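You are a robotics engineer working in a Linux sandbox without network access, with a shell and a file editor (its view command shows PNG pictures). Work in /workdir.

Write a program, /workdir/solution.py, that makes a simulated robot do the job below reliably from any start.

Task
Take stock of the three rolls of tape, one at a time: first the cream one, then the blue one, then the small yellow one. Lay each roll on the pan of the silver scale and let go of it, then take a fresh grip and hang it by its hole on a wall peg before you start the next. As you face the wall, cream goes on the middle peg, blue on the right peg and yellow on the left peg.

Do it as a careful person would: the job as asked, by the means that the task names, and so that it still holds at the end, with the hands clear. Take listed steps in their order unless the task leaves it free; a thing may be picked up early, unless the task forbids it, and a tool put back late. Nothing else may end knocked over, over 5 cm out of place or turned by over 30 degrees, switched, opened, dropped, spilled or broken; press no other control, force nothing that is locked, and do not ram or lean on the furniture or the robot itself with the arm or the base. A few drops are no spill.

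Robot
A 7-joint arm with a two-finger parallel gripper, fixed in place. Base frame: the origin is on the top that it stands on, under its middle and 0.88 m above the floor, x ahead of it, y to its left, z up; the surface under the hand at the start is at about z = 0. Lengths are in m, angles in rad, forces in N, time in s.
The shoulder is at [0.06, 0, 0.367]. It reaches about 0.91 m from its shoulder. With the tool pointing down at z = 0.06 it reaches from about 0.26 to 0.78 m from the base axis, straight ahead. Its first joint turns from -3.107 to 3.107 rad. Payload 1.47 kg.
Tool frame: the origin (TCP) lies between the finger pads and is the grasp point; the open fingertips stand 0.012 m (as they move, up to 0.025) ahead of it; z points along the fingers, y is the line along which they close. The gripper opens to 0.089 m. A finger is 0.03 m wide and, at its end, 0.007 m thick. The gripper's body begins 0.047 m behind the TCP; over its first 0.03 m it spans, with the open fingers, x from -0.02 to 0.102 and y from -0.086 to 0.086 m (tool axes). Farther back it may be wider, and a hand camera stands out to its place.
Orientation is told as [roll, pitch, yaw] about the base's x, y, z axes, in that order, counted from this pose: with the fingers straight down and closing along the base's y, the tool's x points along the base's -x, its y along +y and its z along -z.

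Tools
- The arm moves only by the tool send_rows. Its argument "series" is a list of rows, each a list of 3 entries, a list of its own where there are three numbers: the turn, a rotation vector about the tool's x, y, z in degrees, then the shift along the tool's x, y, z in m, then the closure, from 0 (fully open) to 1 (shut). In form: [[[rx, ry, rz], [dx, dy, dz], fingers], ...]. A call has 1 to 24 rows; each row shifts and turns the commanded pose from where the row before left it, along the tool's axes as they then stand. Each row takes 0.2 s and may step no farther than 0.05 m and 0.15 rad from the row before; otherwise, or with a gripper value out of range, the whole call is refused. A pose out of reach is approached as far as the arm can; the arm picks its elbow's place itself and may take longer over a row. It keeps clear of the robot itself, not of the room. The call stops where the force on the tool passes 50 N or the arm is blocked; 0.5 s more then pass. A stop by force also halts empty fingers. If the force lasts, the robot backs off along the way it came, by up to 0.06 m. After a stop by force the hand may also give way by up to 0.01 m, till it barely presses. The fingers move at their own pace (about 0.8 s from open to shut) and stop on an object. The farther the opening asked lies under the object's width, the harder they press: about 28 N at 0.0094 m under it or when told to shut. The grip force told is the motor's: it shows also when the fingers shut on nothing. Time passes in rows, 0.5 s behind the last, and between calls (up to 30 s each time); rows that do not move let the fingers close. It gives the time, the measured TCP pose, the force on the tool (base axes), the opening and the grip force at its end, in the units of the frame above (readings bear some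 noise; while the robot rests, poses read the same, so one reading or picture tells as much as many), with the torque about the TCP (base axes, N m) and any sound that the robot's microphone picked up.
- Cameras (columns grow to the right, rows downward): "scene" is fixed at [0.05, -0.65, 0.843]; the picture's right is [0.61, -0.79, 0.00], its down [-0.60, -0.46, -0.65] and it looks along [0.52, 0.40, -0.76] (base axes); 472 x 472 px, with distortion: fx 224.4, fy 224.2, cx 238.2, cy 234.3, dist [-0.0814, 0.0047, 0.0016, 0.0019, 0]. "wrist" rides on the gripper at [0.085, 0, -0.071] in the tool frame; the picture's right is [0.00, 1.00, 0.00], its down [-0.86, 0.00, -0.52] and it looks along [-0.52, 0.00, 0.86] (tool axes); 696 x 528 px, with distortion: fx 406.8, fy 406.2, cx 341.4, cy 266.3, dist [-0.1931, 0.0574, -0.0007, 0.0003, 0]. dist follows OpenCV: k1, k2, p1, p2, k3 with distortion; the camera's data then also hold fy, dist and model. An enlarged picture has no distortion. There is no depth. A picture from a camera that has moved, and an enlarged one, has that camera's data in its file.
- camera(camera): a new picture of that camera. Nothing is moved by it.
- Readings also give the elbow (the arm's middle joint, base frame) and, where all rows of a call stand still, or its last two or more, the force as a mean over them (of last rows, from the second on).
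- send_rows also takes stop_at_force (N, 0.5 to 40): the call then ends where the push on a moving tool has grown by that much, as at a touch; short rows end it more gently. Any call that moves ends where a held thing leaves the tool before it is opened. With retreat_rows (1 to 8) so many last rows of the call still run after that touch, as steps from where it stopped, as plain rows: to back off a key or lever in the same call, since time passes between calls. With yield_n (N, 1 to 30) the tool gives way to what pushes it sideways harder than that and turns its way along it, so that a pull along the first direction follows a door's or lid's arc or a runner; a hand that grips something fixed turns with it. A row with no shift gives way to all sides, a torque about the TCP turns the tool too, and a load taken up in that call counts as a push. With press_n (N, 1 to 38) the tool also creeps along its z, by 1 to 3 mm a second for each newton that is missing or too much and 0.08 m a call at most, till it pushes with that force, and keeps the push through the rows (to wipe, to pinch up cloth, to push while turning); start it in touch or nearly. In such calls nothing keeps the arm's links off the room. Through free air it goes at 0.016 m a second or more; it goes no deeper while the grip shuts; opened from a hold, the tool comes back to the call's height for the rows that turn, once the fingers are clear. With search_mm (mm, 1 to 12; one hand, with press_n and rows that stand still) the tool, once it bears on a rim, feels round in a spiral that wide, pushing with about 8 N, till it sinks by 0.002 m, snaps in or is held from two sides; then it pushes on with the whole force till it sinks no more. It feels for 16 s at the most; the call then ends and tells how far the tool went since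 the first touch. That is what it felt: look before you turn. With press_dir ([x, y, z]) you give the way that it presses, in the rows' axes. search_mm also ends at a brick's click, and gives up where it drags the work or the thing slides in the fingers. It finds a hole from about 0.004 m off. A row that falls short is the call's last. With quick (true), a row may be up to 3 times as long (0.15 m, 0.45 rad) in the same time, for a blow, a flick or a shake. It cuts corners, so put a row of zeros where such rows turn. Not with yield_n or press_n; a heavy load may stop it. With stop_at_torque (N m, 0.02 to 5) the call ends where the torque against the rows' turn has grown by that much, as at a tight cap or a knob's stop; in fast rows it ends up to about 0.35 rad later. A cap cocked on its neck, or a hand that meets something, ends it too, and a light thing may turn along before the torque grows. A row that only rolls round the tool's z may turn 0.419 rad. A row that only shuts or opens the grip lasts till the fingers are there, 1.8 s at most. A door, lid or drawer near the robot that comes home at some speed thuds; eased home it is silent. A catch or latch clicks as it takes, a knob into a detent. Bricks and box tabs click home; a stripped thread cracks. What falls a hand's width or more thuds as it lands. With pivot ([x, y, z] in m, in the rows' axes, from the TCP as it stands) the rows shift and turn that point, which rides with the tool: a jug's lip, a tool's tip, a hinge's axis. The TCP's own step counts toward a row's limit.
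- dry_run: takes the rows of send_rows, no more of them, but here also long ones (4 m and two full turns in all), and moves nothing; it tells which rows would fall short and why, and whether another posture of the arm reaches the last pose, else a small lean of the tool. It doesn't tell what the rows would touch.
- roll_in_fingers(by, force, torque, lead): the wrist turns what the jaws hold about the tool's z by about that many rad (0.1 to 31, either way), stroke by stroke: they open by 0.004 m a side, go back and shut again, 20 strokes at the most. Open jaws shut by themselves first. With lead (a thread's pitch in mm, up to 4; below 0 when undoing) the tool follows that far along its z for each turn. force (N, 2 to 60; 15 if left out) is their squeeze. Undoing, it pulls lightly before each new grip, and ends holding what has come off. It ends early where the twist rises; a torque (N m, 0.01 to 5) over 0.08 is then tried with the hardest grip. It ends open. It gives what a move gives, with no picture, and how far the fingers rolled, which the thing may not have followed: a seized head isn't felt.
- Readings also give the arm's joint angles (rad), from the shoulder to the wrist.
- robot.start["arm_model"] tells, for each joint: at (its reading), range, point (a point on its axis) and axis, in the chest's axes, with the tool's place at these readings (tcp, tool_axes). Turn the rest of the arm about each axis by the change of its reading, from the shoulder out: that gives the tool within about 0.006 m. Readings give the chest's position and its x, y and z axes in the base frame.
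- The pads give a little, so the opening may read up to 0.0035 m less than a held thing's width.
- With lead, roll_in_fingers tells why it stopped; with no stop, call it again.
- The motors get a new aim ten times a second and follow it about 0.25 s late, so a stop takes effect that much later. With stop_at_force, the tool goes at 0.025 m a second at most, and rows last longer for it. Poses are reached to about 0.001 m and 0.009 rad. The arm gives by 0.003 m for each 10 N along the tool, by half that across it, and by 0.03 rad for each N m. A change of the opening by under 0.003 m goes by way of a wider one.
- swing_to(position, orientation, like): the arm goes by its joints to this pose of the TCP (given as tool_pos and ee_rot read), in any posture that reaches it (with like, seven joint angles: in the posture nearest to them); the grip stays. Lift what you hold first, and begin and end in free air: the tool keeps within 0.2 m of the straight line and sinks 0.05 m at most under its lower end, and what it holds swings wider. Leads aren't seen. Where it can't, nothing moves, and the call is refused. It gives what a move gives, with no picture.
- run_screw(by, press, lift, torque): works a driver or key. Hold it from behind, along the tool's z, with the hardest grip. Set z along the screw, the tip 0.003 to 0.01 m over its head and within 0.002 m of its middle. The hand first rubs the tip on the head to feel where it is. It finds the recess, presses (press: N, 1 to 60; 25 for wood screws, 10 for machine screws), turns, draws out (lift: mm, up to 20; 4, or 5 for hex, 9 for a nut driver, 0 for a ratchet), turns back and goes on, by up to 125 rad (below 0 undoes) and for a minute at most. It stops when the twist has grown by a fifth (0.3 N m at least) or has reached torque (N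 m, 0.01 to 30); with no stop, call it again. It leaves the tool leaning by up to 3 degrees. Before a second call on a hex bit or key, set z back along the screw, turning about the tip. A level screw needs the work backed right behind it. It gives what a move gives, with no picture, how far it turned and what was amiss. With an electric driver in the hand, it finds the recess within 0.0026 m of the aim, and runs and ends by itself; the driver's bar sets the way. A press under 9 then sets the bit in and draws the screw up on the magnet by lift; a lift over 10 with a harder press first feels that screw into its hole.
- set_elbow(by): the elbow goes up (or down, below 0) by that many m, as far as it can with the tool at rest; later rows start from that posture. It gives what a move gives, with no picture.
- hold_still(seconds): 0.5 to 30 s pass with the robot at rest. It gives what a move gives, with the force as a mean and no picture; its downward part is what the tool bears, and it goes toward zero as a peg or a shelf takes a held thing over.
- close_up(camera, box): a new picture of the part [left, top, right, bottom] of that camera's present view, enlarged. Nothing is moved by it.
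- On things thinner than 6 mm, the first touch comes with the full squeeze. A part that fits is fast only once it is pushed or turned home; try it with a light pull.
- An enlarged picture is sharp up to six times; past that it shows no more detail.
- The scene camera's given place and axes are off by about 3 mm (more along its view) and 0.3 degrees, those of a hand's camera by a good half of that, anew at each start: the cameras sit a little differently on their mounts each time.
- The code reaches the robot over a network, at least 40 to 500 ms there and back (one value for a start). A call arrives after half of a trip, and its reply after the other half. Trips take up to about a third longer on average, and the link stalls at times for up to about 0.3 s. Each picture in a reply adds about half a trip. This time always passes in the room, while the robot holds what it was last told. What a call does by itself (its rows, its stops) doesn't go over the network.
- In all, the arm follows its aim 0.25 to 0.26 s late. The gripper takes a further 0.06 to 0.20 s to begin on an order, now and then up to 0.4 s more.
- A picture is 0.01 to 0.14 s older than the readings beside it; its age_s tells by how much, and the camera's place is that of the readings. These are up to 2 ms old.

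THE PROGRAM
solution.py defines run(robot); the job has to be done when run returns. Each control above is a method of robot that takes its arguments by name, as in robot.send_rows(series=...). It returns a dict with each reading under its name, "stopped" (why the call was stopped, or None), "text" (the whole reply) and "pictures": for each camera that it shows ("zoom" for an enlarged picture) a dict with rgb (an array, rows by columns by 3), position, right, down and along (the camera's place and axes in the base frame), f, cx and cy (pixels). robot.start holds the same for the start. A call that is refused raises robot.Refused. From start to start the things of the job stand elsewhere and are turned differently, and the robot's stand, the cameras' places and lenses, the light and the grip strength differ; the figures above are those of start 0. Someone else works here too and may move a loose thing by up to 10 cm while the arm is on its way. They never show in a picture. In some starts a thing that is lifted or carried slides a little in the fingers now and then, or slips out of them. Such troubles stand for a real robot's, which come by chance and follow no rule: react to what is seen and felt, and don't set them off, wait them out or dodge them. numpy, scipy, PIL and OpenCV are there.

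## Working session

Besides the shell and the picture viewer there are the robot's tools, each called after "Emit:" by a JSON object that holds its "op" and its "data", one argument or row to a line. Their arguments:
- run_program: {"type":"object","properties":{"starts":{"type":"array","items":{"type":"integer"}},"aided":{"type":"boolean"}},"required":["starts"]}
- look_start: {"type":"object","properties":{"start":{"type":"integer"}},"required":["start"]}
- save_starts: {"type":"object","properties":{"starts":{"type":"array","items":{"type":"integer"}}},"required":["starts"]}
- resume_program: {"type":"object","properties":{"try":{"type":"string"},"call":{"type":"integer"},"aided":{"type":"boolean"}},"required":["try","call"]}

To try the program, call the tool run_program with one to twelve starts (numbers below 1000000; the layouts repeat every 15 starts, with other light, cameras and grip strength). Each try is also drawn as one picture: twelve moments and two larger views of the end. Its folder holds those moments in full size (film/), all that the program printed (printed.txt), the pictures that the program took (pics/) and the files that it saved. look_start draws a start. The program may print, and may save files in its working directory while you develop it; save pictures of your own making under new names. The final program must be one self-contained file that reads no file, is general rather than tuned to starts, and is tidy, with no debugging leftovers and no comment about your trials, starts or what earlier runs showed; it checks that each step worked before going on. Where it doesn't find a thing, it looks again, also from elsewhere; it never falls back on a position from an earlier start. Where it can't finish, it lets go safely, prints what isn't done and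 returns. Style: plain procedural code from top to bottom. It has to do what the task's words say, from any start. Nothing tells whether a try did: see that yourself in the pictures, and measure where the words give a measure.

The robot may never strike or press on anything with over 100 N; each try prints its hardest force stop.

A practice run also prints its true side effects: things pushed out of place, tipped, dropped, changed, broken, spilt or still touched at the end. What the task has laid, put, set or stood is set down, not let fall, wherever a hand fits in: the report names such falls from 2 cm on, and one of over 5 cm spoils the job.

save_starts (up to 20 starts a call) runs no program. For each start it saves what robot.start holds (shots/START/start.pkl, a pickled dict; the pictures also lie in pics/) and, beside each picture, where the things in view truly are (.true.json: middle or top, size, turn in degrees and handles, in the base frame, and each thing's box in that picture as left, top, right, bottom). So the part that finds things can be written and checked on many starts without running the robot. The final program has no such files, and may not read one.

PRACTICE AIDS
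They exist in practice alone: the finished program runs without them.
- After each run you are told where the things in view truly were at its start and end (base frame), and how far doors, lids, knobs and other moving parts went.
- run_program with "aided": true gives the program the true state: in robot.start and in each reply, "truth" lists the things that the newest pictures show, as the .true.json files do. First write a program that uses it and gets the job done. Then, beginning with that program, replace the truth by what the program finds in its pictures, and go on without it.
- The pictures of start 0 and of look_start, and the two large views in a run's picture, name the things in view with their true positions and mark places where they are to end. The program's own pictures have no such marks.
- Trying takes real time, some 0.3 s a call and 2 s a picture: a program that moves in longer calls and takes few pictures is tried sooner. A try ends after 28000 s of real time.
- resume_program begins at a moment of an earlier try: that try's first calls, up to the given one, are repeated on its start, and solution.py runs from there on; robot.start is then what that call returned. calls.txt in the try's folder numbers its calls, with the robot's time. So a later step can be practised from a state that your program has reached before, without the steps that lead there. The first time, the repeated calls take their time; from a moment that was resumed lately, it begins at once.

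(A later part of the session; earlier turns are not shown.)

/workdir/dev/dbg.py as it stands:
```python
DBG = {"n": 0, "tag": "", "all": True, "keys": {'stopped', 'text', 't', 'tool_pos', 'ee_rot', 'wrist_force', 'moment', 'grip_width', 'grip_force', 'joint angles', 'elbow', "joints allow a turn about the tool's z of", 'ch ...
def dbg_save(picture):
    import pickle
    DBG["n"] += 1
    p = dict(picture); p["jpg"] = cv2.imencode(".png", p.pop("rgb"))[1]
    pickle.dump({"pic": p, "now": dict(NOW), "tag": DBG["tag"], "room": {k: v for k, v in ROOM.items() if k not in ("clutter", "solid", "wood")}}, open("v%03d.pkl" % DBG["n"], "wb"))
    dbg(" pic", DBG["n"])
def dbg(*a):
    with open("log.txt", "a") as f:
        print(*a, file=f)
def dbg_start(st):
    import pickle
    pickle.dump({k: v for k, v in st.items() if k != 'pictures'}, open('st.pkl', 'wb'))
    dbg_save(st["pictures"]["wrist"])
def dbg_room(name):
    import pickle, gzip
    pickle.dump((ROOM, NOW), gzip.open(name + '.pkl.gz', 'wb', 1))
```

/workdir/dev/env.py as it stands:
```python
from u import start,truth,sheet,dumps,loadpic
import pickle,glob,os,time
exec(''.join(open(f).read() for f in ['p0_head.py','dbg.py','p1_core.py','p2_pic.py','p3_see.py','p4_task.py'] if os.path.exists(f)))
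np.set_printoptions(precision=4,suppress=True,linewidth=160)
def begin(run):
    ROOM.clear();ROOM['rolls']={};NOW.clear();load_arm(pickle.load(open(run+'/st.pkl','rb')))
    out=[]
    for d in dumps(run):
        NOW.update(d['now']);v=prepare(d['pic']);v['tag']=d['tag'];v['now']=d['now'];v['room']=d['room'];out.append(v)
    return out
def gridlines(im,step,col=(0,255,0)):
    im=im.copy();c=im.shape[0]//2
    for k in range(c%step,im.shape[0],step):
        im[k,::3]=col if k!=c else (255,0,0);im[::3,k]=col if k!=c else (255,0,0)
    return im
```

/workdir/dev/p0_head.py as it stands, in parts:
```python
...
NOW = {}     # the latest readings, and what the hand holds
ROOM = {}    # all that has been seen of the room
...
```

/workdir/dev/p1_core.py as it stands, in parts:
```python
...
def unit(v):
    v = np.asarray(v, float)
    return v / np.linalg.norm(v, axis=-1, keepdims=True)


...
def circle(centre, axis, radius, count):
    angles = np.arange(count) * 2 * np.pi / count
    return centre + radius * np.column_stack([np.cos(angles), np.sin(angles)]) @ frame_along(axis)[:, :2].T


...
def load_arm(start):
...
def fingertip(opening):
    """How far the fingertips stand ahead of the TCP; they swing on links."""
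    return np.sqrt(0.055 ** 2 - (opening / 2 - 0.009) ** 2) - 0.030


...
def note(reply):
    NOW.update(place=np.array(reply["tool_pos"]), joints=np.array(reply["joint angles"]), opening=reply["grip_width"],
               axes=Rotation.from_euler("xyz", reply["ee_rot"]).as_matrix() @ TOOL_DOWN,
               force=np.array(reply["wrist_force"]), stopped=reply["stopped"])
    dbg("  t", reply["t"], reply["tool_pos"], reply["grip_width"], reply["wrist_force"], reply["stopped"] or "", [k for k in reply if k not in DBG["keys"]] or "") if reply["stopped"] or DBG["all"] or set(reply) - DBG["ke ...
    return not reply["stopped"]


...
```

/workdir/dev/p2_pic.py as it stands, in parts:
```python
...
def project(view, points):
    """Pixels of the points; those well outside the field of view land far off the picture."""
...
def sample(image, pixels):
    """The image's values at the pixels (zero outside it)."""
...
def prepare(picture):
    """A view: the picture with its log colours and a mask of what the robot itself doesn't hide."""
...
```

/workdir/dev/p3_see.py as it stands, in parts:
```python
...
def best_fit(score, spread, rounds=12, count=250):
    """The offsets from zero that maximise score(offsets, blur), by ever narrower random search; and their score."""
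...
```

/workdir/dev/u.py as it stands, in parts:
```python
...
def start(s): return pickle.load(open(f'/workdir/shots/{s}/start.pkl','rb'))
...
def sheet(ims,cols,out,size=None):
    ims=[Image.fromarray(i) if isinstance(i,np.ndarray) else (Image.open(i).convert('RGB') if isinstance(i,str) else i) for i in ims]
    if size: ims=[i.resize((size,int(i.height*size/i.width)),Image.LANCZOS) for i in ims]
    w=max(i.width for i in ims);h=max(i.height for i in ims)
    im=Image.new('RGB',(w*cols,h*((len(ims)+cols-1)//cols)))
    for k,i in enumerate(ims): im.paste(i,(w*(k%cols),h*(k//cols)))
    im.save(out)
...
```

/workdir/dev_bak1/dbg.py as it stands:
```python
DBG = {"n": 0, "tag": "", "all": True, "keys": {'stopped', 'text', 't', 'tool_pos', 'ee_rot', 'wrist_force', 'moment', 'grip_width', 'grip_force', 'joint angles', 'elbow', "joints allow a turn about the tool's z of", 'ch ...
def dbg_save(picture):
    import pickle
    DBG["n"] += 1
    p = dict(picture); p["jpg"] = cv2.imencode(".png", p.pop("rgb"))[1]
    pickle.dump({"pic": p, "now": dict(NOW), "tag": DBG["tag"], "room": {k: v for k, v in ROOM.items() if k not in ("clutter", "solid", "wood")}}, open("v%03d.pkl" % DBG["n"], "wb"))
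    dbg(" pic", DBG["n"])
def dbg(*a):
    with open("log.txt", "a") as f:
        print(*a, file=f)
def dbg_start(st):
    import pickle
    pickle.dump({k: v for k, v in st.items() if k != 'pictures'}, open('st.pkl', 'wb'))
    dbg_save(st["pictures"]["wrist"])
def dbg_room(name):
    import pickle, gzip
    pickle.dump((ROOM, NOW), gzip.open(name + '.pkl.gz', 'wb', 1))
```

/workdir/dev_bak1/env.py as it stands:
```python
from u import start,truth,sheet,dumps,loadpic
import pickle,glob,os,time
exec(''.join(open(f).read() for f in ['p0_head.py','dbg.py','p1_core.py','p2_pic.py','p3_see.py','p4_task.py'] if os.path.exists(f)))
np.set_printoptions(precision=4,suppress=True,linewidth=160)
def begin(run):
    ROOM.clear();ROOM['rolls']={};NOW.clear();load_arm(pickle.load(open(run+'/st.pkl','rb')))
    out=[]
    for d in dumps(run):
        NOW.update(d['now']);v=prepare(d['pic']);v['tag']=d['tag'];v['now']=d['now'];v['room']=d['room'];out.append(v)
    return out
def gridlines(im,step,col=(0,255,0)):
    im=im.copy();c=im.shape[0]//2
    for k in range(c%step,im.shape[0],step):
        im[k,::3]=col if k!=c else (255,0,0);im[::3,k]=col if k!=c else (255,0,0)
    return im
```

```bash
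cd /workdir/runs; for d in 011_*; do echo "#### $d: $(cat $d/printed.txt | head -3)"; grep -E "^(==|refused|off plan|no way|no move|no room|BAD|SLIPPED|PUT|HANG|search|dry|load|lowered|hanging|move|flat)" $d/log.txt | cut -c1-150 | grep -vE "^move 0|^hanging [a-z]+ 0\.[5-9]|^flat" ; done | head -330
```

```text
#### 011_start13: 
== cream 
load cream 0.55 1 shift [ 2.4 -2.1 -1.9] axis [ 0.002  0.005 -1.   ] [ 0.  0. -1.] 0.0198
load cream 0.53 2 shift [ 0.2  2.  -1.9] axis [-0.003  0.004 -1.   ] [ 0.002  0.005 -1.   ] 0.0198
lowered [0.4 0.4 4.1] [ 0.3 -0.1 -1.8] stopped in row 6: the force on the tool 
== cream weighed
load cream 0.61 1 shift [ 0.3 -0.6 -3.4] axis [ 0.519  0.006 -0.855] [ 0.5    0.    -0.866] 0.0217
load cream 0.61 1 shift [-0.2 -0.5  1.8] axis [ 0.515  0.017 -0.857] [ 0.519  0.006 -0.855] 0.0217
lowered [-1.4 -0.1  1.3] [-0.1 -0.6  0.1] stopped in row 12: the force on the tool
== blue 
load blue 0.79 1 shift [ 2.8 -2.1 -3.5] axis [-0.493 -0.009 -0.87 ] [-0.5    0.    -0.866] 0.0204
load blue 0.70 1 shift [-0.1 -0.2  0.2] axis [-0.491 -0.004 -0.871] [-0.493 -0.009 -0.87 ] 0.0204
lowered [0.4 0.2 1.4] [0.5 0.5 0.5] stopped in row 11: the force on the tool
== blue weighed
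load blue 0.68 1 shift [ 1.7 -0.2 -3.2] axis [-0.492 -0.018 -0.87 ] [-0.5    0.    -0.866] 0.0216
no way
move 1 of 8 cost 2.44 [-1.36, -0.25, 0.46, 2.62, 1.62, -0.95, -2.19] room 0.046
load blue 0.75 1 shift [1.  0.7 1.4] axis [-0.491 -0.029 -0.871] [-0.492 -0.018 -0.87 ] 0.0216
lowered [ 1.6 -0.5  0.6] [-0.2  1.1  0.2] stopped in row 10: the force on the tool
== yellow 
load yellow 0.81 1 shift [ 0.3 -1.1 -2. ] axis [-0.019  0.    -1.   ] [ 0.  0. -1.] 0.0617
load yellow 0.77 1 shift [-0.4  0.4 -1.3] axis [-0.007  0.01  -1.   ] [-0.019  0.    -1.   ] 0.0617
lowered [ 0.  -1.   3.2] [ 0.2 -0.4 -0.1] stopped in row 6: the force on the tool 
== yellow weighed
load yellow 0.78 1 shift [ 1.   0.9 -3.2] axis [-0.265 -0.    -0.964] [-0.259  0.    -0.966] 0.0618
load yellow 0.78 1 shift [-2.4 -1.1  4.1] axis [-0.258  0.009 -0.966] [-0.265 -0.    -0.964] 0.0618
lowered [ 0.1 -0.1  1.9] [-0.4  0.  -0.1] stopped in row 9: the force on the tool 
#### 011_start14: 
== cream 
load cream 0.63 1 shift [-0.8 -1.   0.2] axis [-0.01  -0.003 -1.   ] [ 0.  0. -1.] 0.0205
load cream 0.72 1 shift [1.5 0.3 4.4] axis [-0.003  0.002 -1.   ] [-0.01  -0.003 -1.   ] 0.0196
lowered [0.7 0.2 1.3] [-0.6  0.  -0.4] stopped in row 9: the force on the tool 
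== cream weighed
load cream 0.71 1 shift [-0.3 -1.3 -1.7] axis [-0.273  0.001 -0.962] [-0.259  0.    -0.966] 0.0209
load cream 0.66 1 shift [-1.4  1.5  3.9] axis [-0.165  0.002 -0.986] [-0.273  0.001 -0.962] 0.0205
load cream 0.65 1 shift [0.1 0.6 0.7] axis [-0.157  0.005 -0.988] [-0.165  0.002 -0.986] 0.0205
lowered [ 0.9 -0.9  1.7] [-0.1 -0.5  0.5] stopped in row 12: the force on the tool
== blue 
== blue 
load blue 0.73 1 shift [-3.4 -0.6 -2.3] axis [ 0.001  0.003 -1.   ] [ 0.  0. -1.] 0.0196
load blue 0.73 1 shift [ 1.4  0.8 -0.6] axis [ 0.008  0.004 -1.   ] [ 0.001  0.003 -1.   ] 0.0196
lowered [0.3 0.4 0.4] [-0.3  0.6  0.3] stopped in row 10: the force on the tool
== blue weighed
load blue 0.72 1 shift [-0.6  1.7 -3.5] axis [-0.506  0.011 -0.863] [-0.5    0.    -0.866] 0.0215
load blue 0.73 1 shift [ 0.4 -2.2  2.1] axis [-0.49   0.007 -0.872] [-0.506  0.011 -0.863] 0.0215
lowered [-0.5 -0.1  2. ] [ 0.  -0.2  0.4] stopped in row 10: the force on the tool
== yellow 
load yellow 0.77 1 shift [ 2.3 -0.7 -1.7] axis [-0.033 -0.004 -0.999] [ 0.  0. -1.] 0.0621
load yellow 0.79 1 shift [-0.8  0.4  0.8] axis [-0.022 -0.    -1.   ] [-0.033 -0.004 -0.999] 0.0621
lowered [-0.  -0.2  2.8] [ 0.4 -0.1  0.7] stopped in row 7: the force on the tool 
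== yellow weighed
load yellow 0.78 1 shift [ 3.2  0.2 -3. ] axis [-0.271  0.013 -0.962] [-0.259  0.    -0.966] 0.0614
load yellow 0.78 1 shift [-2.  -0.6  3.2] axis [-0.284  0.01  -0.959] [-0.271  0.013 -0.962] 0.0614
lowered [-0.8  0.3  2.4] [ 0.3 -0.3  0.6] stopped in row 10: the force on the tool
#### 011_start16: 
== cream 
load cream 0.59 1 shift [-1.6 -1.3 -1.9] axis [-0.497  0.007 -0.868] [-0.5    0.    -0.866] 0.0213
load cream 0.52 1 shift [-2.9 -0.   2.6] axis [-0.48   0.019 -0.877] [-0.497  0.007 -0.868] 0.0213
lowered [-0.1 -0.5  1. ] [-0.1 -0.3  0.5] stopped in row 10: the force on the tool
== cream weighed
load cream 0.65 1 shift [ 0.4 -1.7 -3.4] axis [-0.5   -0.005 -0.866] [-0.5    0.    -0.866] 0.0215
load cream 0.65 1 shift [-0.7  0.1  1.6] axis [-0.389 -0.016 -0.921] [-0.5   -0.005 -0.866] 0.0206
load cream 0.69 1 shift [-0.2  1.3  0.7] axis [-0.388 -0.021 -0.922] [-0.389 -0.016 -0.921] 0.0206
lowered [-0.5 -0.  -3.5] [ 0.1 -0.1  1.1] stopped in row 18: the force on the tool
== blue 
load blue 0.68 1 shift [-1.1 -1.4 -0.5] axis [-0.005  0.008 -1.   ] [ 0.  0. -1.] 0.0207
load blue 0.63 1 shift [-1.4 -1.6  0.7] axis [ 0.02   0.006 -1.   ] [-0.005  0.008 -1.   ] 0.0207
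lowered [-0.1  0.6  1.2] [ 0.3  0.1 -2.1] stopped in row 10: the force on the tool
== blue weighed
load blue 0.83 1 shift [-0.8 -1.9 -0.3] axis [-0.487 -0.013 -0.873] [-0.5    0.    -0.866] 0.0208
SLIPPED blue [0.458 0.16  0.121]
== blue weighed
load blue 0.74 1 shift [-1.  -2.7  0.4] axis [ 0.243 -0.014 -0.97 ] [ 0.259  0.    -0.966] 0.0196
load blue 0.71 1 shift [ 1.3 -0.7 -0.2] axis [ 0.189 -0.024 -0.982] [ 0.243 -0.014 -0.97 ] 0.0189
lowered [0.1 0.8 5.8] [0.1 1.3 0. ] stopped in row 5: the force on the tool 
== yellow 
load yellow 0.86 1 shift [-1.3 -0.8 -0.9] axis [-0.497  0.004 -0.867] [-0.5    0.    -0.866] 0.0616
load yellow 0.81 1 shift [-0.1  0.5 -0.5] axis [-0.49   0.003 -0.872] [-0.497  0.004 -0.867] 0.0616
lowered [-0.5  0.5  2. ] [-0.1 -0.1  0.7] stopped in row 10: the force on the tool
== yellow weighed
load yellow 0.77 1 shift [ 0.6 -0.8 -3.6] axis [-0.498  0.011 -0.867] [-0.5    0.    -0.866] 0.0616
load yellow 0.79 1 shift [-3.9 -0.4  4.2] axis [-0.509  0.014 -0.86 ] [-0.498  0.011 -0.867] 0.0615
lowered [-0.6  0.6  1.1] [ 0.3 -0.2  0.9] stopped in row 10: the force on the tool
#### 011_start17: 
== cream 
load cream 0.62 1 shift [-3.6 -0.1  3.7] axis [-0.019 -0.015 -1.   ] [ 0.  0. -1.] 0.0204
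load cream 0.68 1 shift [ 0.3 -0.5  1.4] axis [-0.017 -0.019 -1.   ] [-0.019 -0.015 -1.   ] 0.0204
lowered [-0.9  0.4 -4.3] [-0.6  0.1  0.5] stopped in row 17: the force on the tool
== cream weighed
load cream 0.68 1 shift [-1.5 -1.3  4.4] axis [-0.263  0.002 -0.965] [-0.259  0.    -0.966] 0.0208
load cream 0.65 1 shift [-1.   1.2  1.5] axis [-0.258 -0.003 -0.966] [-0.263  0.002 -0.965] 0.0208
lowered [-1.1 -0.5  3.7] [-1.6  0.8  0.4] stopped in row 6: the force on the tool 
== blue 
load blue 0.76 1 shift [-2.2 -0.4  5.1] axis [ 0.011 -0.005 -1.   ] [ 0.  0. -1.] 0.02
load blue 0.81 1 shift [ 1.6  0.3 -0.1] axis [ 0.009 -0.    -1.   ] [ 0.011 -0.005 -1.   ] 0.02
lowered [-0.   0.  -4.5] [ 0.4 -0.1 -1.3] stopped in row 17: the force on the tool
== blue weighed
load blue 0.74 1 shift [-1.1 -0.   3.9] axis [-0.489  0.011 -0.872] [-0.5    0.    -0.866] 0.0215
load blue 0.75 1 shift [-0.6 -1.7  1.4] axis [-0.475  0.001 -0.88 ] [-0.489  0.011 -0.872] 0.0215
lowered [-0.   0.6  1.1] [0.5 0.8 0.7] stopped in row 11: the force on the tool
== yellow 
load yellow 0.76 1 shift [-1.7  0.1  2.8] axis [-0.015  0.003 -1.   ] [ 0.  0. -1.] 0.0608
load yellow 0.76 1 shift [-0.8  0.2  1.7] axis [-0.005  0.014 -1.   ] [-0.015  0.003 -1.   ] 0.0608
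lowered [ 0.  -0.4 -3.7] [-1.3 -1.   0.3] stopped in row 15: the force on the tool
== yellow weighed
load yellow 0.78 1 shift [0.2 0.3 3.3] axis [-0.282 -0.005 -0.959] [-0.259  0.    -0.966] 0.0613
load yellow 0.75 1 shift [-3.  -0.8  3.5] axis [-0.27   0.003 -0.963] [-0.282 -0.005 -0.959] 0.0613
lowered [-0.   0.2  8.8] [ 0.5 -0.4  0.8] stopped in row 5: the force on the tool 
hanging cream 0.49 [ 0.0014  0.0664 -0.0339] [0.24 0.97 0.04]
#### 011_start18: 
off plan [-0.57 -0.02 -0.01  1.61 -0.65  1.23 -0.86] [-0.83 -0.02  0.25  1.61 -0.64  1.23 -0.86] room 0.102
== cream 
load cream 0.54 1 shift [-0.7  1.5  0.2] axis [-0.018 -0.008 -1.   ] [ 0.  0. -1.] 0.0197
load cream 0.59 1 shift [-0.7  1.4  1. ] axis [-0.002 -0.015 -1.   ] [-0.018 -0.008 -1.   ] 0.0197
lowered [-0.2 -0.3 -2.4] [-0.8  0.2 -0.3] stopped in row 14: the force on the tool
== cream weighed
load cream 0.61 1 shift [ 1.4 -0.6  0.2] axis [-0.495  0.004 -0.869] [-0.5    0.    -0.866] 0.0211
load cream 0.62 1 shift [0.7 1.7 1.5] axis [-0.495  0.001 -0.869] [-0.495  0.004 -0.869] 0.0211
lowered [-0.3 -0.4  2.1] [ 0.6 -0.3  0.7] stopped in row 7: the force on the tool 
== blue 
BAD GRIP 0.0053
== blue 
load blue 0.78 1 shift [-1.   0.7  1.6] axis [ 0.263  0.009 -0.965] [ 0.259  0.    -0.966] 0.0204
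load blue 0.81 1 shift [-0.4 -0.9  0.2] axis [ 0.261  0.004 -0.965] [ 0.263  0.009 -0.965] 0.0204
lowered [ 0.3  0.7 -0.8] [0.8 0.6 0.2] stopped in row 11: the force on the tool
== blue weighed
load blue 0.74 1 shift [0.7 1.1 0.5] axis [-0.486 -0.013 -0.874] [-0.5    0.    -0.866] 0.0208
load blue 0.75 1 shift [-0.1  0.2  1.1] axis [-0.483 -0.011 -0.876] [-0.486 -0.013 -0.874] 0.0208
lowered [-0.5 -0.3  1.5] [-0.6  0.4  0.7] stopped in row 9: the force on the tool 
== yellow 
load yellow 0.78 1 shift [0.6 1.4 1.8] axis [-0.029 -0.016 -0.999] [ 0.  0. -1.] 0.0616
load yellow 0.75 1 shift [-0.4  0.4  0.3] axis [ 0.022 -0.015 -1.   ] [-0.029 -0.016 -0.999] 0.0616
load yellow 0.74 1 shift [-1.2  0.   1.2] axis [ 0.043 -0.005 -0.999] [ 0.022 -0.015 -1.   ] 0.0616
lowered [-0.6  0.3 -1. ] [-0.5  0.3  0.5] stopped in row 11: the force on the tool
== yellow weighed
load yellow 0.78 1 shift [ 2.5  1.9 -0.7] axis [-0.274  0.007 -0.962] [-0.259  0.    -0.966] 0.0617
refused [-0.35, -0.0, 0.04, 2.64, 0.21, 0.24, 0.3] [-0.32, 0.11, -0.02, 2.48, 0.5, -0.23, 0.82]
load yellow 0.80 1 shift [-2.5 -0.   2.6] axis [-0.267 -0.001 -0.964] [-0.274  0.007 -0.962] 0.0617
lowered [ 1.4  1.1 -0.1] [0.  0.7 0.6] stopped in row 13: the force on the tool
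hanging cream 0.48 [ 0.0003  0.0515 -0.0329] [ 0.21  0.98 -0.01]
#### 011_start19: 
== cream 
load cream 0.55 1 shift [ 1.3 -2.3 -2.9] axis [-0.002  0.009 -1.   ] [ 0.  0. -1.] 0.0184
load cream 0.56 1 shift [-0.5  1.2 -0.1] axis [ 0.006  0.01  -1.   ] [-0.002  0.009 -1.   ] 0.0184
lowered [-0.7  0.8  1.2] [-1.  -0.6  1.4] stopped in row 10: the force on the tool
== cream weighed
load cream 0.61 1 shift [ 0.2 -0.5 -0.6] axis [ 0.254  0.008 -0.967] [ 0.259  0.    -0.966] 0.02
load cream 0.63 1 shift [-0.6 -0.8  0.9] axis [ 0.259  0.    -0.966] [ 0.254  0.008 -0.967] 0.02
lowered [ 0.5 -1.   2. ] [-1.4  0.3  0.4] stopped in row 9: the force on the tool 
== blue 
load blue 0.83 1 shift [ 1.8 -3.1 -1.2] axis [-0.26  -0.01  -0.966] [-0.259  0.    -0.966] 0.0208
load blue 0.84 1 shift [ 0.8  0.7 -0.8] axis [-0.261 -0.016 -0.965] [-0.26  -0.01  -0.966] 0.0208
lowered [ 0.4 -0.5  0.7] [0.4 0.3 0.7] stopped in row 12: the force on the tool
== blue weighed
load blue 0.76 1 shift [ 3.   0.1 -2.6] axis [-0.491  0.005 -0.871] [-0.5    0.    -0.866] 0.0212
refused [-0.18, -0.03, 0.38, 2.54, -0.69, 0.32, 0.14] [-0.47, -0.07, 0.52, 2.43, -0.95, -0.29, 0.65]
load blue 0.78 1 shift [ 1.2 -2.   1.8] axis [-0.488  0.007 -0.873] [-0.491  0.005 -0.871] 0.0212
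lowered [-0.  -0.   5.6] [-0.2 -0.1  0.7] stopped in row 4: the force on the tool 
== yellow 
load yellow 0.76 1 shift [ 0.2 -1.5 -0.4] axis [-0.022 -0.001 -1.   ] [ 0.  0. -1.] 0.0616
load yellow 0.77 1 shift [0.  0.6 0.5] axis [ 0.011  0.009 -1.   ] [-0.022 -0.001 -1.   ] 0.0616
lowered [-0.3 -0.7  1.3] [ 0.1 -0.1  0.4] stopped in row 9: the force on the tool 
== yellow weighed
load yellow 0.78 1 shift [ 0.8 -1.1 -1.2] axis [-0.271  0.01  -0.963] [-0.259  0.    -0.966] 0.0615
load yellow 0.79 1 shift [-2.4 -1.1  3.5] axis [-0.268  0.005 -0.963] [-0.271  0.01  -0.963] 0.0615
lowered [ 0.5 -0.4  0.4] [-0.6 -0.2  0.3] stopped in row 10: the force on the tool
#### 011_start3: 
== cream 
load cream 0.57 1 shift [-1.6  1.1  1.4] axis [ 0.01  0.   -1.  ] [ 0.  0. -1.] 0.0202
load cream 0.57 1 shift [ 0.5  0.  -0.2] axis [-0.012  0.001 -1.   ] [ 0.01  0.   -1.  ] 0.0202
lowered [-0.1 -0.  -1.4] [-0.6 -0.4 -1. ] stopped in row 12: the force on the tool
== cream weighed
load cream 0.66 1 shift [0.4 0.7 0.5] axis [-0.252  0.003 -0.968] [-0.259  0.    -0.966] 0.0207
load cream 0.61 1 shift [ 0.8  1.7 -0.1] axis [-0.25  -0.001 -0.968] [-0.252  0.003 -0.968] 0.0207
lowered [-0.7  0.1  3.4] [-0.8  0.5  0.2] stopped in row 7: the force on the tool 
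== blue 
load blue 0.75 1 shift [0.5 2.  1.2] axis [ 0.009 -0.003 -1.   ] [ 0.  0. -1.] 0.0205
load blue 0.75 1 shift [-0.8  1.8  0.5] axis [ 0.014  0.007 -1.   ] [ 0.009 -0.003 -1.   ] 0.0205
lowered [ 0.7 -0.1 -2.9] [ 0.8 -0.1 -0.2] stopped in row 13: the force on the tool
== blue weighed
load blue 0.79 1 shift [-0.8  1.  -0.5] axis [ 0.539  0.004 -0.842] [ 0.5    0.    -0.866] 0.0213
no way
refused [-0.82, 0.02, 0.39, 2.67, 0.85, 0.04, -1.14] [-0.99, -0.01, 0.63, 2.71, 1.0, -0.37, -0.41]
move 1 of 8 cost 1.67 [-0.95, -0.03, 0.08, 2.69, 1.37, -1.24, 1.42] room 0.032
load blue 0.71 1 shift [-0.7 -1.2  2.4] axis [ 0.511  0.001 -0.86 ] [ 0.539  0.004 -0.842] 0.0213
lowered [-0.1 -0.6  1.2] [ 0.   0.3 -0.1] stopped in row 11: the force on the tool
== yellow 
load yellow 0.83 1 shift [0.4 1.3 0.6] axis [-0.025 -0.002 -1.   ] [ 0.  0. -1.] 0.0615
load yellow 0.77 1 shift [-0.9  0.2 -0.9] axis [ 0.009  0.009 -1.   ] [-0.025 -0.002 -1.   ] 0.0615
lowered [-0.1 -0.4  0.7] [-0.8 -0.4 -0.4] stopped in row 9: the force on the tool 
== yellow weighed
load yellow 0.78 1 shift [ 0.9  1.6 -1. ] axis [-0.263 -0.006 -0.965] [-0.259  0.    -0.966] 0.0614
load yellow 0.81 1 shift [-3.3  0.4  3.2] axis [-0.254 -0.018 -0.967] [-0.263 -0.006 -0.965] 0.0614
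lowered [-0.4  0.3  4.4] [0.4 0.4 0.1] stopped in row 8: the force on the tool 
#### 011_start5: 
== cream 
load cream 0.55 1 shift [-0.2  0.6 -1.7] axis [ 0.003 -0.004 -1.   ] [ 0.  0. -1.] 0.0187
load cream 0.58 1 shift [ 0.  -0.   3.9] axis [ 0.002 -0.004 -1.   ] [ 0.003 -0.004 -1.   ] 0.0187
lowered [-0.  -0.1  1.9] [-0.5 -1.  -0.6] stopped in row 9: the force on the tool 
== cream weighed
load cream 0.55 1 shift [-0.9  0.3 -0.5] axis [ 0.014 -0.011 -1.   ] [ 0.  0. -1.] 0.0186
load cream 0.61 1 shift [ 0.7 -0.6  0.1] axis [-0.001  0.001 -1.   ] [ 0.014 -0.011 -1.   ] 0.0186
lowered [ 0.4 -0.1  1.5] [ 0.1 -0.3  0.3] stopped in row 11: the force on the tool
== blue 
load blue 0.72 1 shift [-0.1  1.5  0.1] axis [ 0.02   0.006 -1.   ] [ 0.  0. -1.] 0.0206
load blue 0.81 1 shift [ 1.9 -0.7  3.5] axis [ 0.001  0.011 -1.   ] [ 0.02   0.006 -1.   ] 0.0199
lowered [ 0.5 -0.5  3.3] [ 0.6  0.5 -0.3] stopped in row 8: the force on the tool 
== blue weighed
load blue 0.68 1 shift [-0.9 -1.5 -1.7] axis [-0.492 -0.011 -0.871] [-0.5    0.    -0.866] 0.0216
load blue 0.82 1 shift [-0.3  1.3  1.7] axis [-0.427 -0.013 -0.904] [-0.492 -0.011 -0.871] 0.0214
lowered [0.9 0.3 1.3] [-1.1 -1.   0.6] stopped in row 12: the force on the tool
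== yellow 
load yellow 0.80 1 shift [ 1.6  0.1 -2.1] axis [-0.294  0.004 -0.956] [-0.259  0.    -0.966] 0.0619
load yellow 0.81 1 shift [-0.2 -1.1  1.3] axis [-0.272  0.017 -0.962] [-0.294  0.004 -0.956] 0.0619
lowered [-0.2  0.2  1.6] [-0.4 -0.1 -0.4] stopped in row 10: the force on the tool
== yellow weighed
load yellow 0.75 1 shift [-2.1 -0.1  0.9] axis [ 0.051  0.004 -0.999] [ 0.  0. -1.] 0.0609
load yellow 0.78 1 shift [ 1.5 -0.4 -0.2] axis [ 0.026 -0.001 -1.   ] [ 0.051  0.004 -0.999] 0.0609
lowered [-0.9 -0.   2.8] [-0.7  0.1  1.5] stopped in row 9: the force on the tool 
hanging cream 0.49 [ 0.0001  0.0666 -0.0336] [-0.02 -1.    0.01]
```

```bash
cd /workdir/dev; python3 - <<'E'
from u import *
ims=[start(s)['pictures']['wrist']['rgb'] for s in (0,17,13,19)]
sheet(ims,2,'/tmp/a.png')
E
grep -n -B12 -A6 "SLIPPED" ../runs/011_start16/log.txt | cut -c1-170; grep -n -B10 -A10 "BAD GRIP" ../runs/011_start18/log.txt | cut -c1-170
```

```text
155-  t 160.3 [0.4893, 0.1475, 0.1231] 0.0448 [-0.5, -1.0, 1.0]  
156-  t 161.7 [0.4858, 0.1928, 0.1208] 0.0448 [0.4, -0.1, 0.0]  
157-move 0 of 112 cost 2.21 [0.21, 0.58, 0.06, 1.88, 0.37, 1.1, 0.56] room 0.053
158- pic 28
159-roll blue (array([0.4565, 0.1586, 0.0305]), array([0., 0., 1.]), 0.73)
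160-grip blue [0.487 0.194 0.051] [0.003 0.045 0.022] [-0.5   0.   -0.87] shift [0.0012 0.0014 0.    ]
161-  t 162.7 [0.486, 0.1932, 0.1209] 0.0448 [0.2, 0.5, 0.3]  
162-  t 166.1 [0.4871, 0.1937, 0.0519] 0.0448 [0.2, -0.3, 0.4]  
163-  t 167.5 [0.4871, 0.1937, 0.0517] 0.0208 [0.1, 0.2, -0.7]  ['mean force']
164- pic 29
165-load blue 0.83 1 shift [-0.8 -1.9 -0.3] axis [-0.487 -0.013 -0.873] [-0.5    0.    -0.866] 0.0208
166-  t 169.9 [0.4872, 0.1933, 0.141] 0.0057 [-0.9, 0.1, -0.5] stopped in row 6: the held thing left the tool; the commanded pose is now the measured one ['stopped in row
167:SLIPPED blue [0.458 0.16  0.121]
168-  t 171.3 [0.4873, 0.1945, 0.1408] 0.0447 [0.4, 0.0, 1.1]  ['mean force']
169-== blue weighed
170-  t 173.1 [0.4802, 0.182, 0.1694] 0.0447 [0.1, 0.0, 0.3]  
171-  t 174.7 [0.4712, 0.1684, 0.1935] 0.0447 [-0.2, -0.1, -0.2]  
172-  t 176.4 [0.4591, 0.1543, 0.216] 0.0447 [0.2, 0.7, 0.4]  
173-  t 178.1 [0.4454, 0.1415, 0.2348] 0.0447 [-0.6, -0.2, -1.0]  
127-  t 151.5 [0.045, -0.3088, 0.2333] 0.0455 [-0.4, -0.2, 0.4]  ['mean force']
128-  t 153.6 [0.0682, -0.3142, 0.154] 0.0455 [0.7, 0.3, -0.6]  
129-  t 155.0 [0.0565, -0.304, 0.0989] 0.0455 [0.0, 0.0, -0.2]  
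130-move 0 of 96 cost 0.68 [-1.07, 0.05, -0.48, 2.83, 0.11, 0.26, 1.48] room 0.040
131- pic 23
132-roll blue (array([ 0.056 , -0.2594,  0.0125]), array([0., 0., 1.]), 0.71)
133-grip blue [ 0.056 -0.305  0.029] [0.    0.045 0.016] [ 0.  0. -1.] shift [-0.0006 -0.0007  0.    ]
134-  t 156.5 [0.0559, -0.3063, 0.0981] 0.0455 [0.4, 0.7, -0.3]  
135-  t 160.0 [0.0552, -0.3039, 0.0299] 0.0455 [-0.4, 0.7, 0.5]  
136-  t 161.5 [0.0553, -0.3039, 0.0298] 0.0053 [-0.5, 0.4, -0.5]  ['mean force']
137:BAD GRIP 0.0053
138-  t 163.0 [0.0553, -0.3039, 0.0298] 0.0451 [-0.1, -0.6, -0.3]  ['mean force']
139-  t 164.9 [0.0567, -0.3027, 0.0983] 0.0451 [-0.7, 0.3, -1.3]  
140-== blue 
141-  t 166.4 [0.1412, -0.2679, 0.1355] 0.0451 [-0.1, -0.1, 0.2]  
142-  t 167.9 [0.1557, -0.2676, 0.2158] 0.0451 [-0.6, 0.2, 0.6]  
143- pic 24
144-  t 170.3 [0.0436, -0.3075, 0.2334] 0.0451 [0.2, 0.4, 0.0]  
145- pic 25
146-scale there? [-0.0007  0.0003  0.    ] -0.2 1.78
147-flat 0.80 leaning 0.81 [ 0.0004 -0.0002  0.0016] [0.02 0.04 1.  ]
```

View /tmp/a.png

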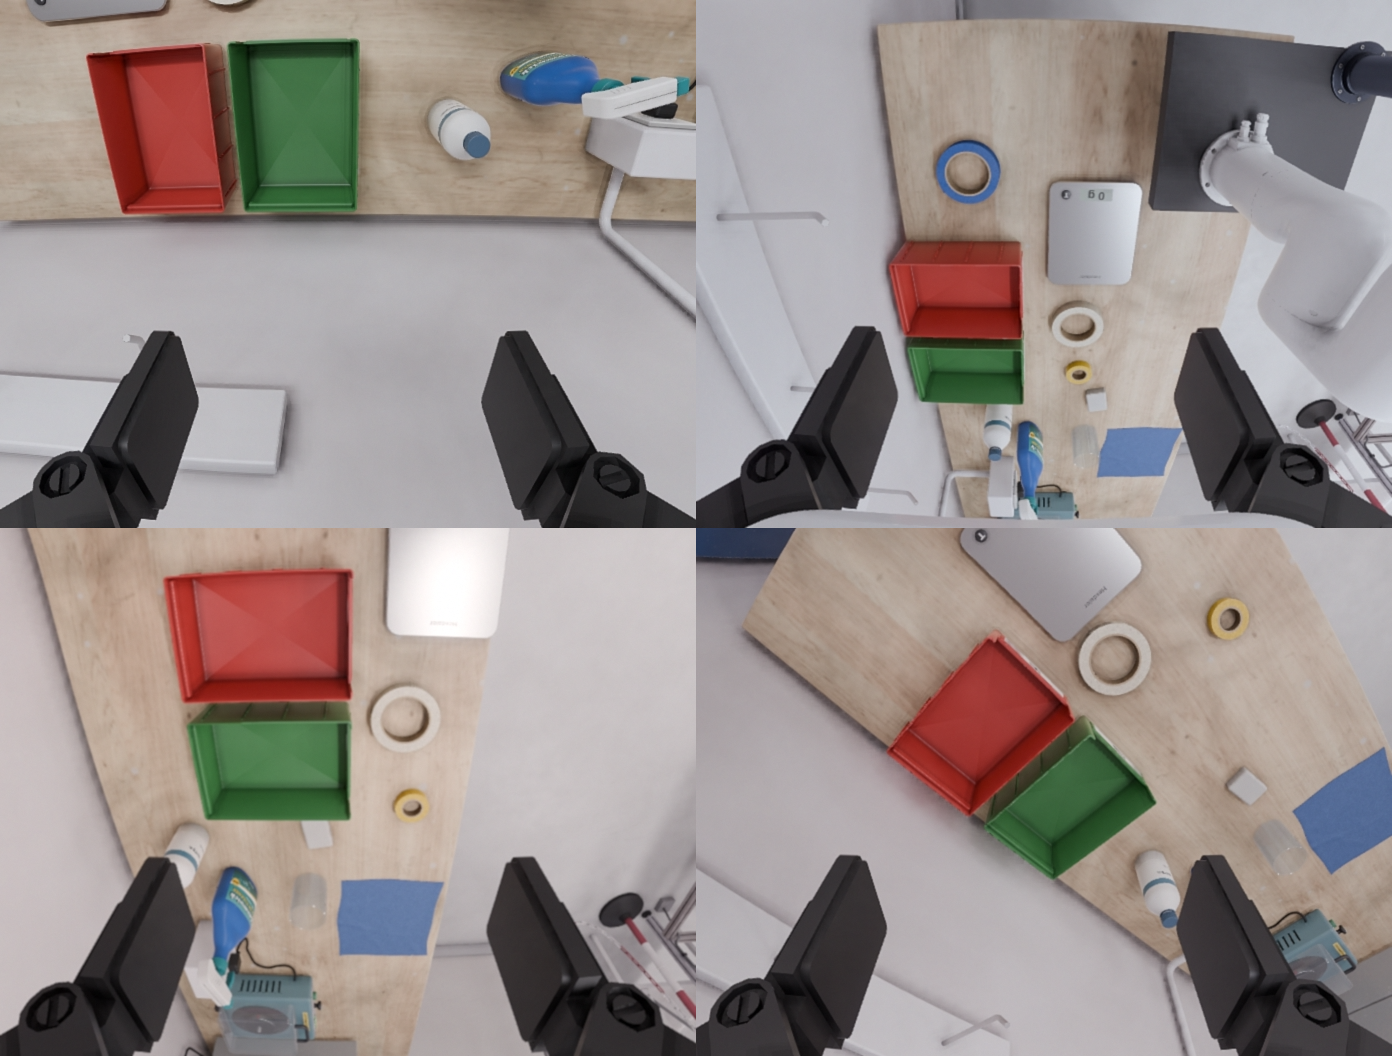

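```bash
cd /workdir/dev; cat > t15.py <<'E'
from env import *
import sys
def pad_edges(opening,w=0.015,dt=0.0,th=0.007):
    gap,tip=opening/2,fingertip(opening)+dt
    s=np.linspace(0.15,0.85,12)[:,None]
    E=[]
    for side in (-1,1):
        a,b,c,d,e=np.array([[w,gap+th,tip-0.018],[w,gap+th,tip],[w,gap,tip],[-w,gap,tip],[-w,gap,tip-0.04]])*[1,side,1]
        E+=[a+s*(b-a),c+s*(d-c),d+s*(e-d)]
    return np.array(E)
def setup(s):
    st=start(s);ROOM.clear();ROOM['rolls']={};NOW.clear();load_arm(st);NOW['held']=None
    DBG['all']=False;note(st);return prepare(st['pictures']['wrist'])
def scorer(v,E):
    P=NOW['place']+E@NOW['axes'].T
    def score(tr,blur):
        px=project(v,P-(tr@NOW['axes'].T)[:,None,None])
        t=unit(px[:,:,-1:]-px[:,:,:1]);n=(t[...,::-1]*[1,-1]*(1+5*blur)).astype(np.float32)
        a,b=(sample(v['rgb'].astype(np.float32).mean(2),px+k*n) for k in (-1,1))
        return (np.abs(a-b)/np.maximum(a,b)).mean((1,2))
    return score
if __name__=='__main__':
    R=[];ims=[]
    for s in range(0,55):
        v=setup(s);E=pad_edges(NOW['opening'])
        d,sc=best_fit(scorer(v,E),[.002]*3)
        d2,_=best_fit(scorer(v,E),[.002]*3)
        print(s,(1000*d).round(1),(1000*(d2-d)).round(1),round(float(sc),2),round(v['f'],1),round(v['cx'],1),round(v['cy'],1),NOW['opening'],((v['position']-NOW['place'])@NOW['axes']).round(4));R.append(d)
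        if s in (0,13,17):
            im=cv2.resize(v['rgb'],None,fx=3,fy=3,interpolation=cv2.INTER_CUBIC)
            for p in project(v,NOW['place']+(E-d)@NOW['axes'].T).reshape(-1,2): cv2.circle(im,tuple(np.round(p*3+1).astype(int)),2,(255,0,0),-1)
            ims.append(im[900:,200:1900])
    print(1000*np.mean(R,0),1000*np.std(R,0));sheet(ims,1,'/tmp/a.png',size=1300)
E
python3 t15.py
```

```text
0 [-0.7 -0.1  1.5] [-0.1  0.  -0.2] 0.65 406.8 341.4 266.3 0.0888 [ 0.0858  0.0006 -0.0722]
1 [-3.   0.6  3.8] [ 0. -0. -0.] 0.66 406.8 341.4 266.3 0.0888 [ 0.0856  0.0001 -0.0722]
2 [-1.6  0.8  3.3] [0.2 0.  0.2] 0.57 406.8 341.4 266.3 0.0884 [ 0.0846  0.     -0.0715]
3 [-1.4 -1.8  0.6] [ 0.  0. -0.] 0.68 406.8 341.4 266.3 0.0885 [ 0.0855  0.0004 -0.0716]
4 [-0.7  0.2  5.4] [-0.   0.  -0.1] 0.6 406.8 341.4 266.3 0.0891 [ 0.0847  0.0007 -0.0722]
5 [-0.3 -0.1  2.9] [ 0. -0. -0.] 0.63 406.8 341.4 266.3 0.0887 [ 0.0845 -0.0002 -0.0715]
6 [-1.6 -0.4  3.8] [-0.  0.  0.] 0.55 406.8 341.4 266.3 0.0889 [ 0.0851 -0.0008 -0.072 ]
7 [ 0.2  0.8 -1. ] [-0.3  0.  -0. ] 0.64 406.8 341.4 266.3 0.0889 [ 0.0851  0.0006 -0.0717]
8 [1.2 0.7 1.9] [0.1 0.  0. ] 0.66 406.8 341.4 266.3 0.0886 [ 0.085  -0.0004 -0.0716]
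9 [-0.3  2.3  0.1] [ 0.1  0.  -0.3] 0.63 406.8 341.4 266.3 0.089 [ 0.0846 -0.0001 -0.0715]
10 [-0.3  1.4  2.8] [-0.  -0.  -0.2] 0.44 406.8 341.4 266.3 0.089 [ 0.0849 -0.0006 -0.0716]
11 [-4.1  1.3  2.3] [ 0. -0.  0.] 0.69 406.8 341.4 266.3 0.0887 [ 0.0856  0.0004 -0.0712]
12 [0.9 1.1 0.3] [-0.1 -0.   0. ] 0.55 406.8 341.4 266.3 0.0886 [ 0.0847 -0.0004 -0.0715]
13 [-3.   0.7  4. ] [ 0. -0. -0.] 0.57 406.8 341.4 266.3 0.0887 [ 0.0854 -0.0003 -0.072 ]
14 [0.5 1.6 2.3] [-0.2 -0.   0.4] 0.67 406.8 341.4 266.3 0.0887 [ 0.085  -0.001  -0.0718]
15 [-0.6  1.2  5. ] [ 0.  0. -0.] 0.63 406.8 341.4 266.3 0.0889 [ 0.0845  0.0003 -0.0717]
16 [0.2 1.7 2.8] [-0. -0.  0.] 0.65 406.8 341.4 266.3 0.0888 [ 0.0854 -0.0006 -0.0717]
17 [ 2.4  0.7 -2.7] [-0.1 -0.   0.2] 0.61 406.8 341.4 266.3 0.0891 [ 0.0845 -0.0001 -0.0715]
18 [-0.3 -1.5  1.2] [ 0. -0.  0.] 0.57 406.8 341.4 266.3 0.0888 [ 0.0844 -0.0003 -0.0718]
19 [-2.2  2.5  2.4] [ 0.1 -0.  -0.1] 0.55 406.8 341.4 266.3 0.0889 [ 0.0846 -0.0004 -0.072 ]
20 [ 0.4 -0.2  0.9] [ 0. -0.  0.] 0.6 406.8 341.4 266.3 0.0889 [ 0.0846 -0.0001 -0.0717]
21 [-1.5  2.1  3.7] [ 0.  0. -0.] 0.62 406.8 341.4 266.3 0.0886 [ 0.0848 -0.0002 -0.0717]
22 [2.5 1.  0.3] [ 0. -0. -0.] 0.6 406.8 341.4 266.3 0.0891 [ 0.0844 -0.0002 -0.0716]
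23 [-1.5  0.2  2.7] [0. 0. 0.] 0.64 406.8 341.4 266.3 0.089 [ 0.0857 -0.0002 -0.0716]
24 [-3.2 -0.7  5.9] [-0.   0.  -0.1] 0.68 406.8 341.4 266.3 0.0888 [ 0.0856  0.0001 -0.0718]
25 [-0.5  0.7  3.1] [-0.1 -0.  -0.3] 0.35 406.8 341.4 266.3 0.0885 [ 0.0843 -0.0001 -0.0719]
26 [ 0.6 -0.2 -1. ] [-0.   0.   0.1] 0.57 406.8 341.4 266.3 0.0887 [ 0.0844 -0.0001 -0.0719]
27 [-0.9  2.2  2.1] [-0. -0.  0.] 0.65 406.8 341.4 266.3 0.0891 [ 0.085  -0.0004 -0.0717]
28 [-0.1  1.  -0.6] [-0. -0. -0.] 0.57 406.8 341.4 266.3 0.0889 [ 0.0853  0.0001 -0.0714]
29 [-0.4 -0.2  4.3] [ 0.2 -0.1  0. ] 0.7 406.8 341.4 266.3 0.0886 [ 0.0846 -0.0002 -0.0718]
30 [-5.1  0.9  6. ] [ 0. -0. -0.] 0.66 406.8 341.4 266.3 0.0889 [ 0.0856 -0.0003 -0.0719]
31 [-0.7 -0.   3.2] [ 0. -0. -0.] 0.62 406.8 341.4 266.3 0.0892 [ 0.0847  0.0005 -0.0717]
32 [-3.4 -0.9  1.7] [ 0. -0. -0.] 0.69 406.8 341.4 266.3 0.0888 [ 0.0856  0.0004 -0.0716]
33 [-2.5 -0.4  3.2] [-0.1 -0.  -0.1] 0.68 406.8 341.4 266.3 0.0888 [ 0.0854 -0.0001 -0.0716]
34 [-3.1 -1.5  4.6] [ 0. -0.  0.] 0.6 406.8 341.4 266.3 0.0888 [ 0.0855  0.     -0.0717]
35 [ 1.5  0.7 -0. ] [-0.1  0.   0.2] 0.63 406.8 341.4 266.3 0.0891 [ 0.0846 -0.0002 -0.0715]
36 [0.5 0.4 1.9] [-0.1  0.  -0. ] 0.64 406.8 341.4 266.3 0.0887 [ 0.0854  0.0005 -0.0716]
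37 [-2.5 -0.5  5.6] [-0.  0.  0.] 0.58 406.8 341.4 266.3 0.0888 [ 0.0856 -0.0001 -0.0718]
38 [-2.1 -0.4  1.7] [-0.  -0.  -0.3] 0.56 406.8 341.4 266.3 0.0887 [ 0.0857  0.0001 -0.072 ]
39 [-0.4  1.4  1.7] [-0. -0.  0.] 0.55 406.8 341.4 266.3 0.0887 [ 0.0848  0.0002 -0.0717]
40 [-0.6 -0.2  1.6] [-0.1 -0.  -0.1] 0.39 406.8 341.4 266.3 0.0888 [ 0.0855 -0.0004 -0.0717]
41 [0.6 0.4 0.1] [-0. -0.  0.] 0.56 406.8 341.4 266.3 0.0888 [ 0.0849  0.0005 -0.0714]
42 [-1.3  0.1  3. ] [-0.  0.  0.] 0.68 406.8 341.4 266.3 0.0887 [ 0.0851 -0.0004 -0.0716]
43 [-4.1  0.4  5.7] [-0.  0.  0.] 0.51 406.8 341.4 266.3 0.0889 [ 0.0849 -0.0009 -0.0719]
44 [-0.3 -1.7 -0.6] [-0.  0. -0.] 0.62 406.8 341.4 266.3 0.089 [ 0.0857  0.0002 -0.0721]
45 [0.7 2.2 1.8] [-0. -0. -0.] 0.71 406.8 341.4 266.3 0.0887 [ 0.0849 -0.0007 -0.0715]
46 [ 0.8 -0.9  2.5] [-0.1 -0.   0.1] 0.62 406.8 341.4 266.3 0.0889 [ 0.0844  0.0003 -0.0718]
47 [-1.  -0.4  1.7] [ 0.3 -0.   0.1] 0.59 406.8 341.4 266.3 0.0889 [ 0.0854  0.     -0.0714]
48 [-1.9 -1.2  3. ] [ 0.1  0.  -0.1] 0.56 406.8 341.4 266.3 0.0891 [ 0.0858  0.     -0.0717]
49 [-0.6  0.7  4.1] [-0.1  0.1  0.4] 0.62 406.8 341.4 266.3 0.0885 [ 0.085   0.0005 -0.0716]
50 [-3.9 -0.   2.7] [ 0.  0. -0.] 0.64 406.8 341.4 266.3 0.0887 [ 0.0856 -0.0005 -0.0716]
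51 [-0.3 -0.   4.3] [ 0.1  0.  -0.1] 0.59 406.8 341.4 266.3 0.0889 [ 0.0856 -0.0003 -0.0719]
52 [-0.7  0.9  1.4] [-0. -0.  0.] 0.62 406.8 341.4 266.3 0.089 [ 0.0846  0.0003 -0.0717]
53 [-1.7  1.9  6.2] [0. 0. 0.] 0.62 406.8 341.4 266.3 0.0888 [ 0.0855  0.0005 -0.0719]
54 [-2.  -1.4  2.6] [ 0.1 -0.  -0.2] 0.69 406.8 341.4 266.3 0.0886 [ 0.0858 -0.0003 -0.0719]
[-0.9683  0.3536  2.4328] [1.6091 1.0577 1.9547]/workdir/dev/t15.py:20: RuntimeWarning: invalid value encountered in divide
  return (np.abs(a-b)/np.maximum(a,b)).mean((1,2))
```

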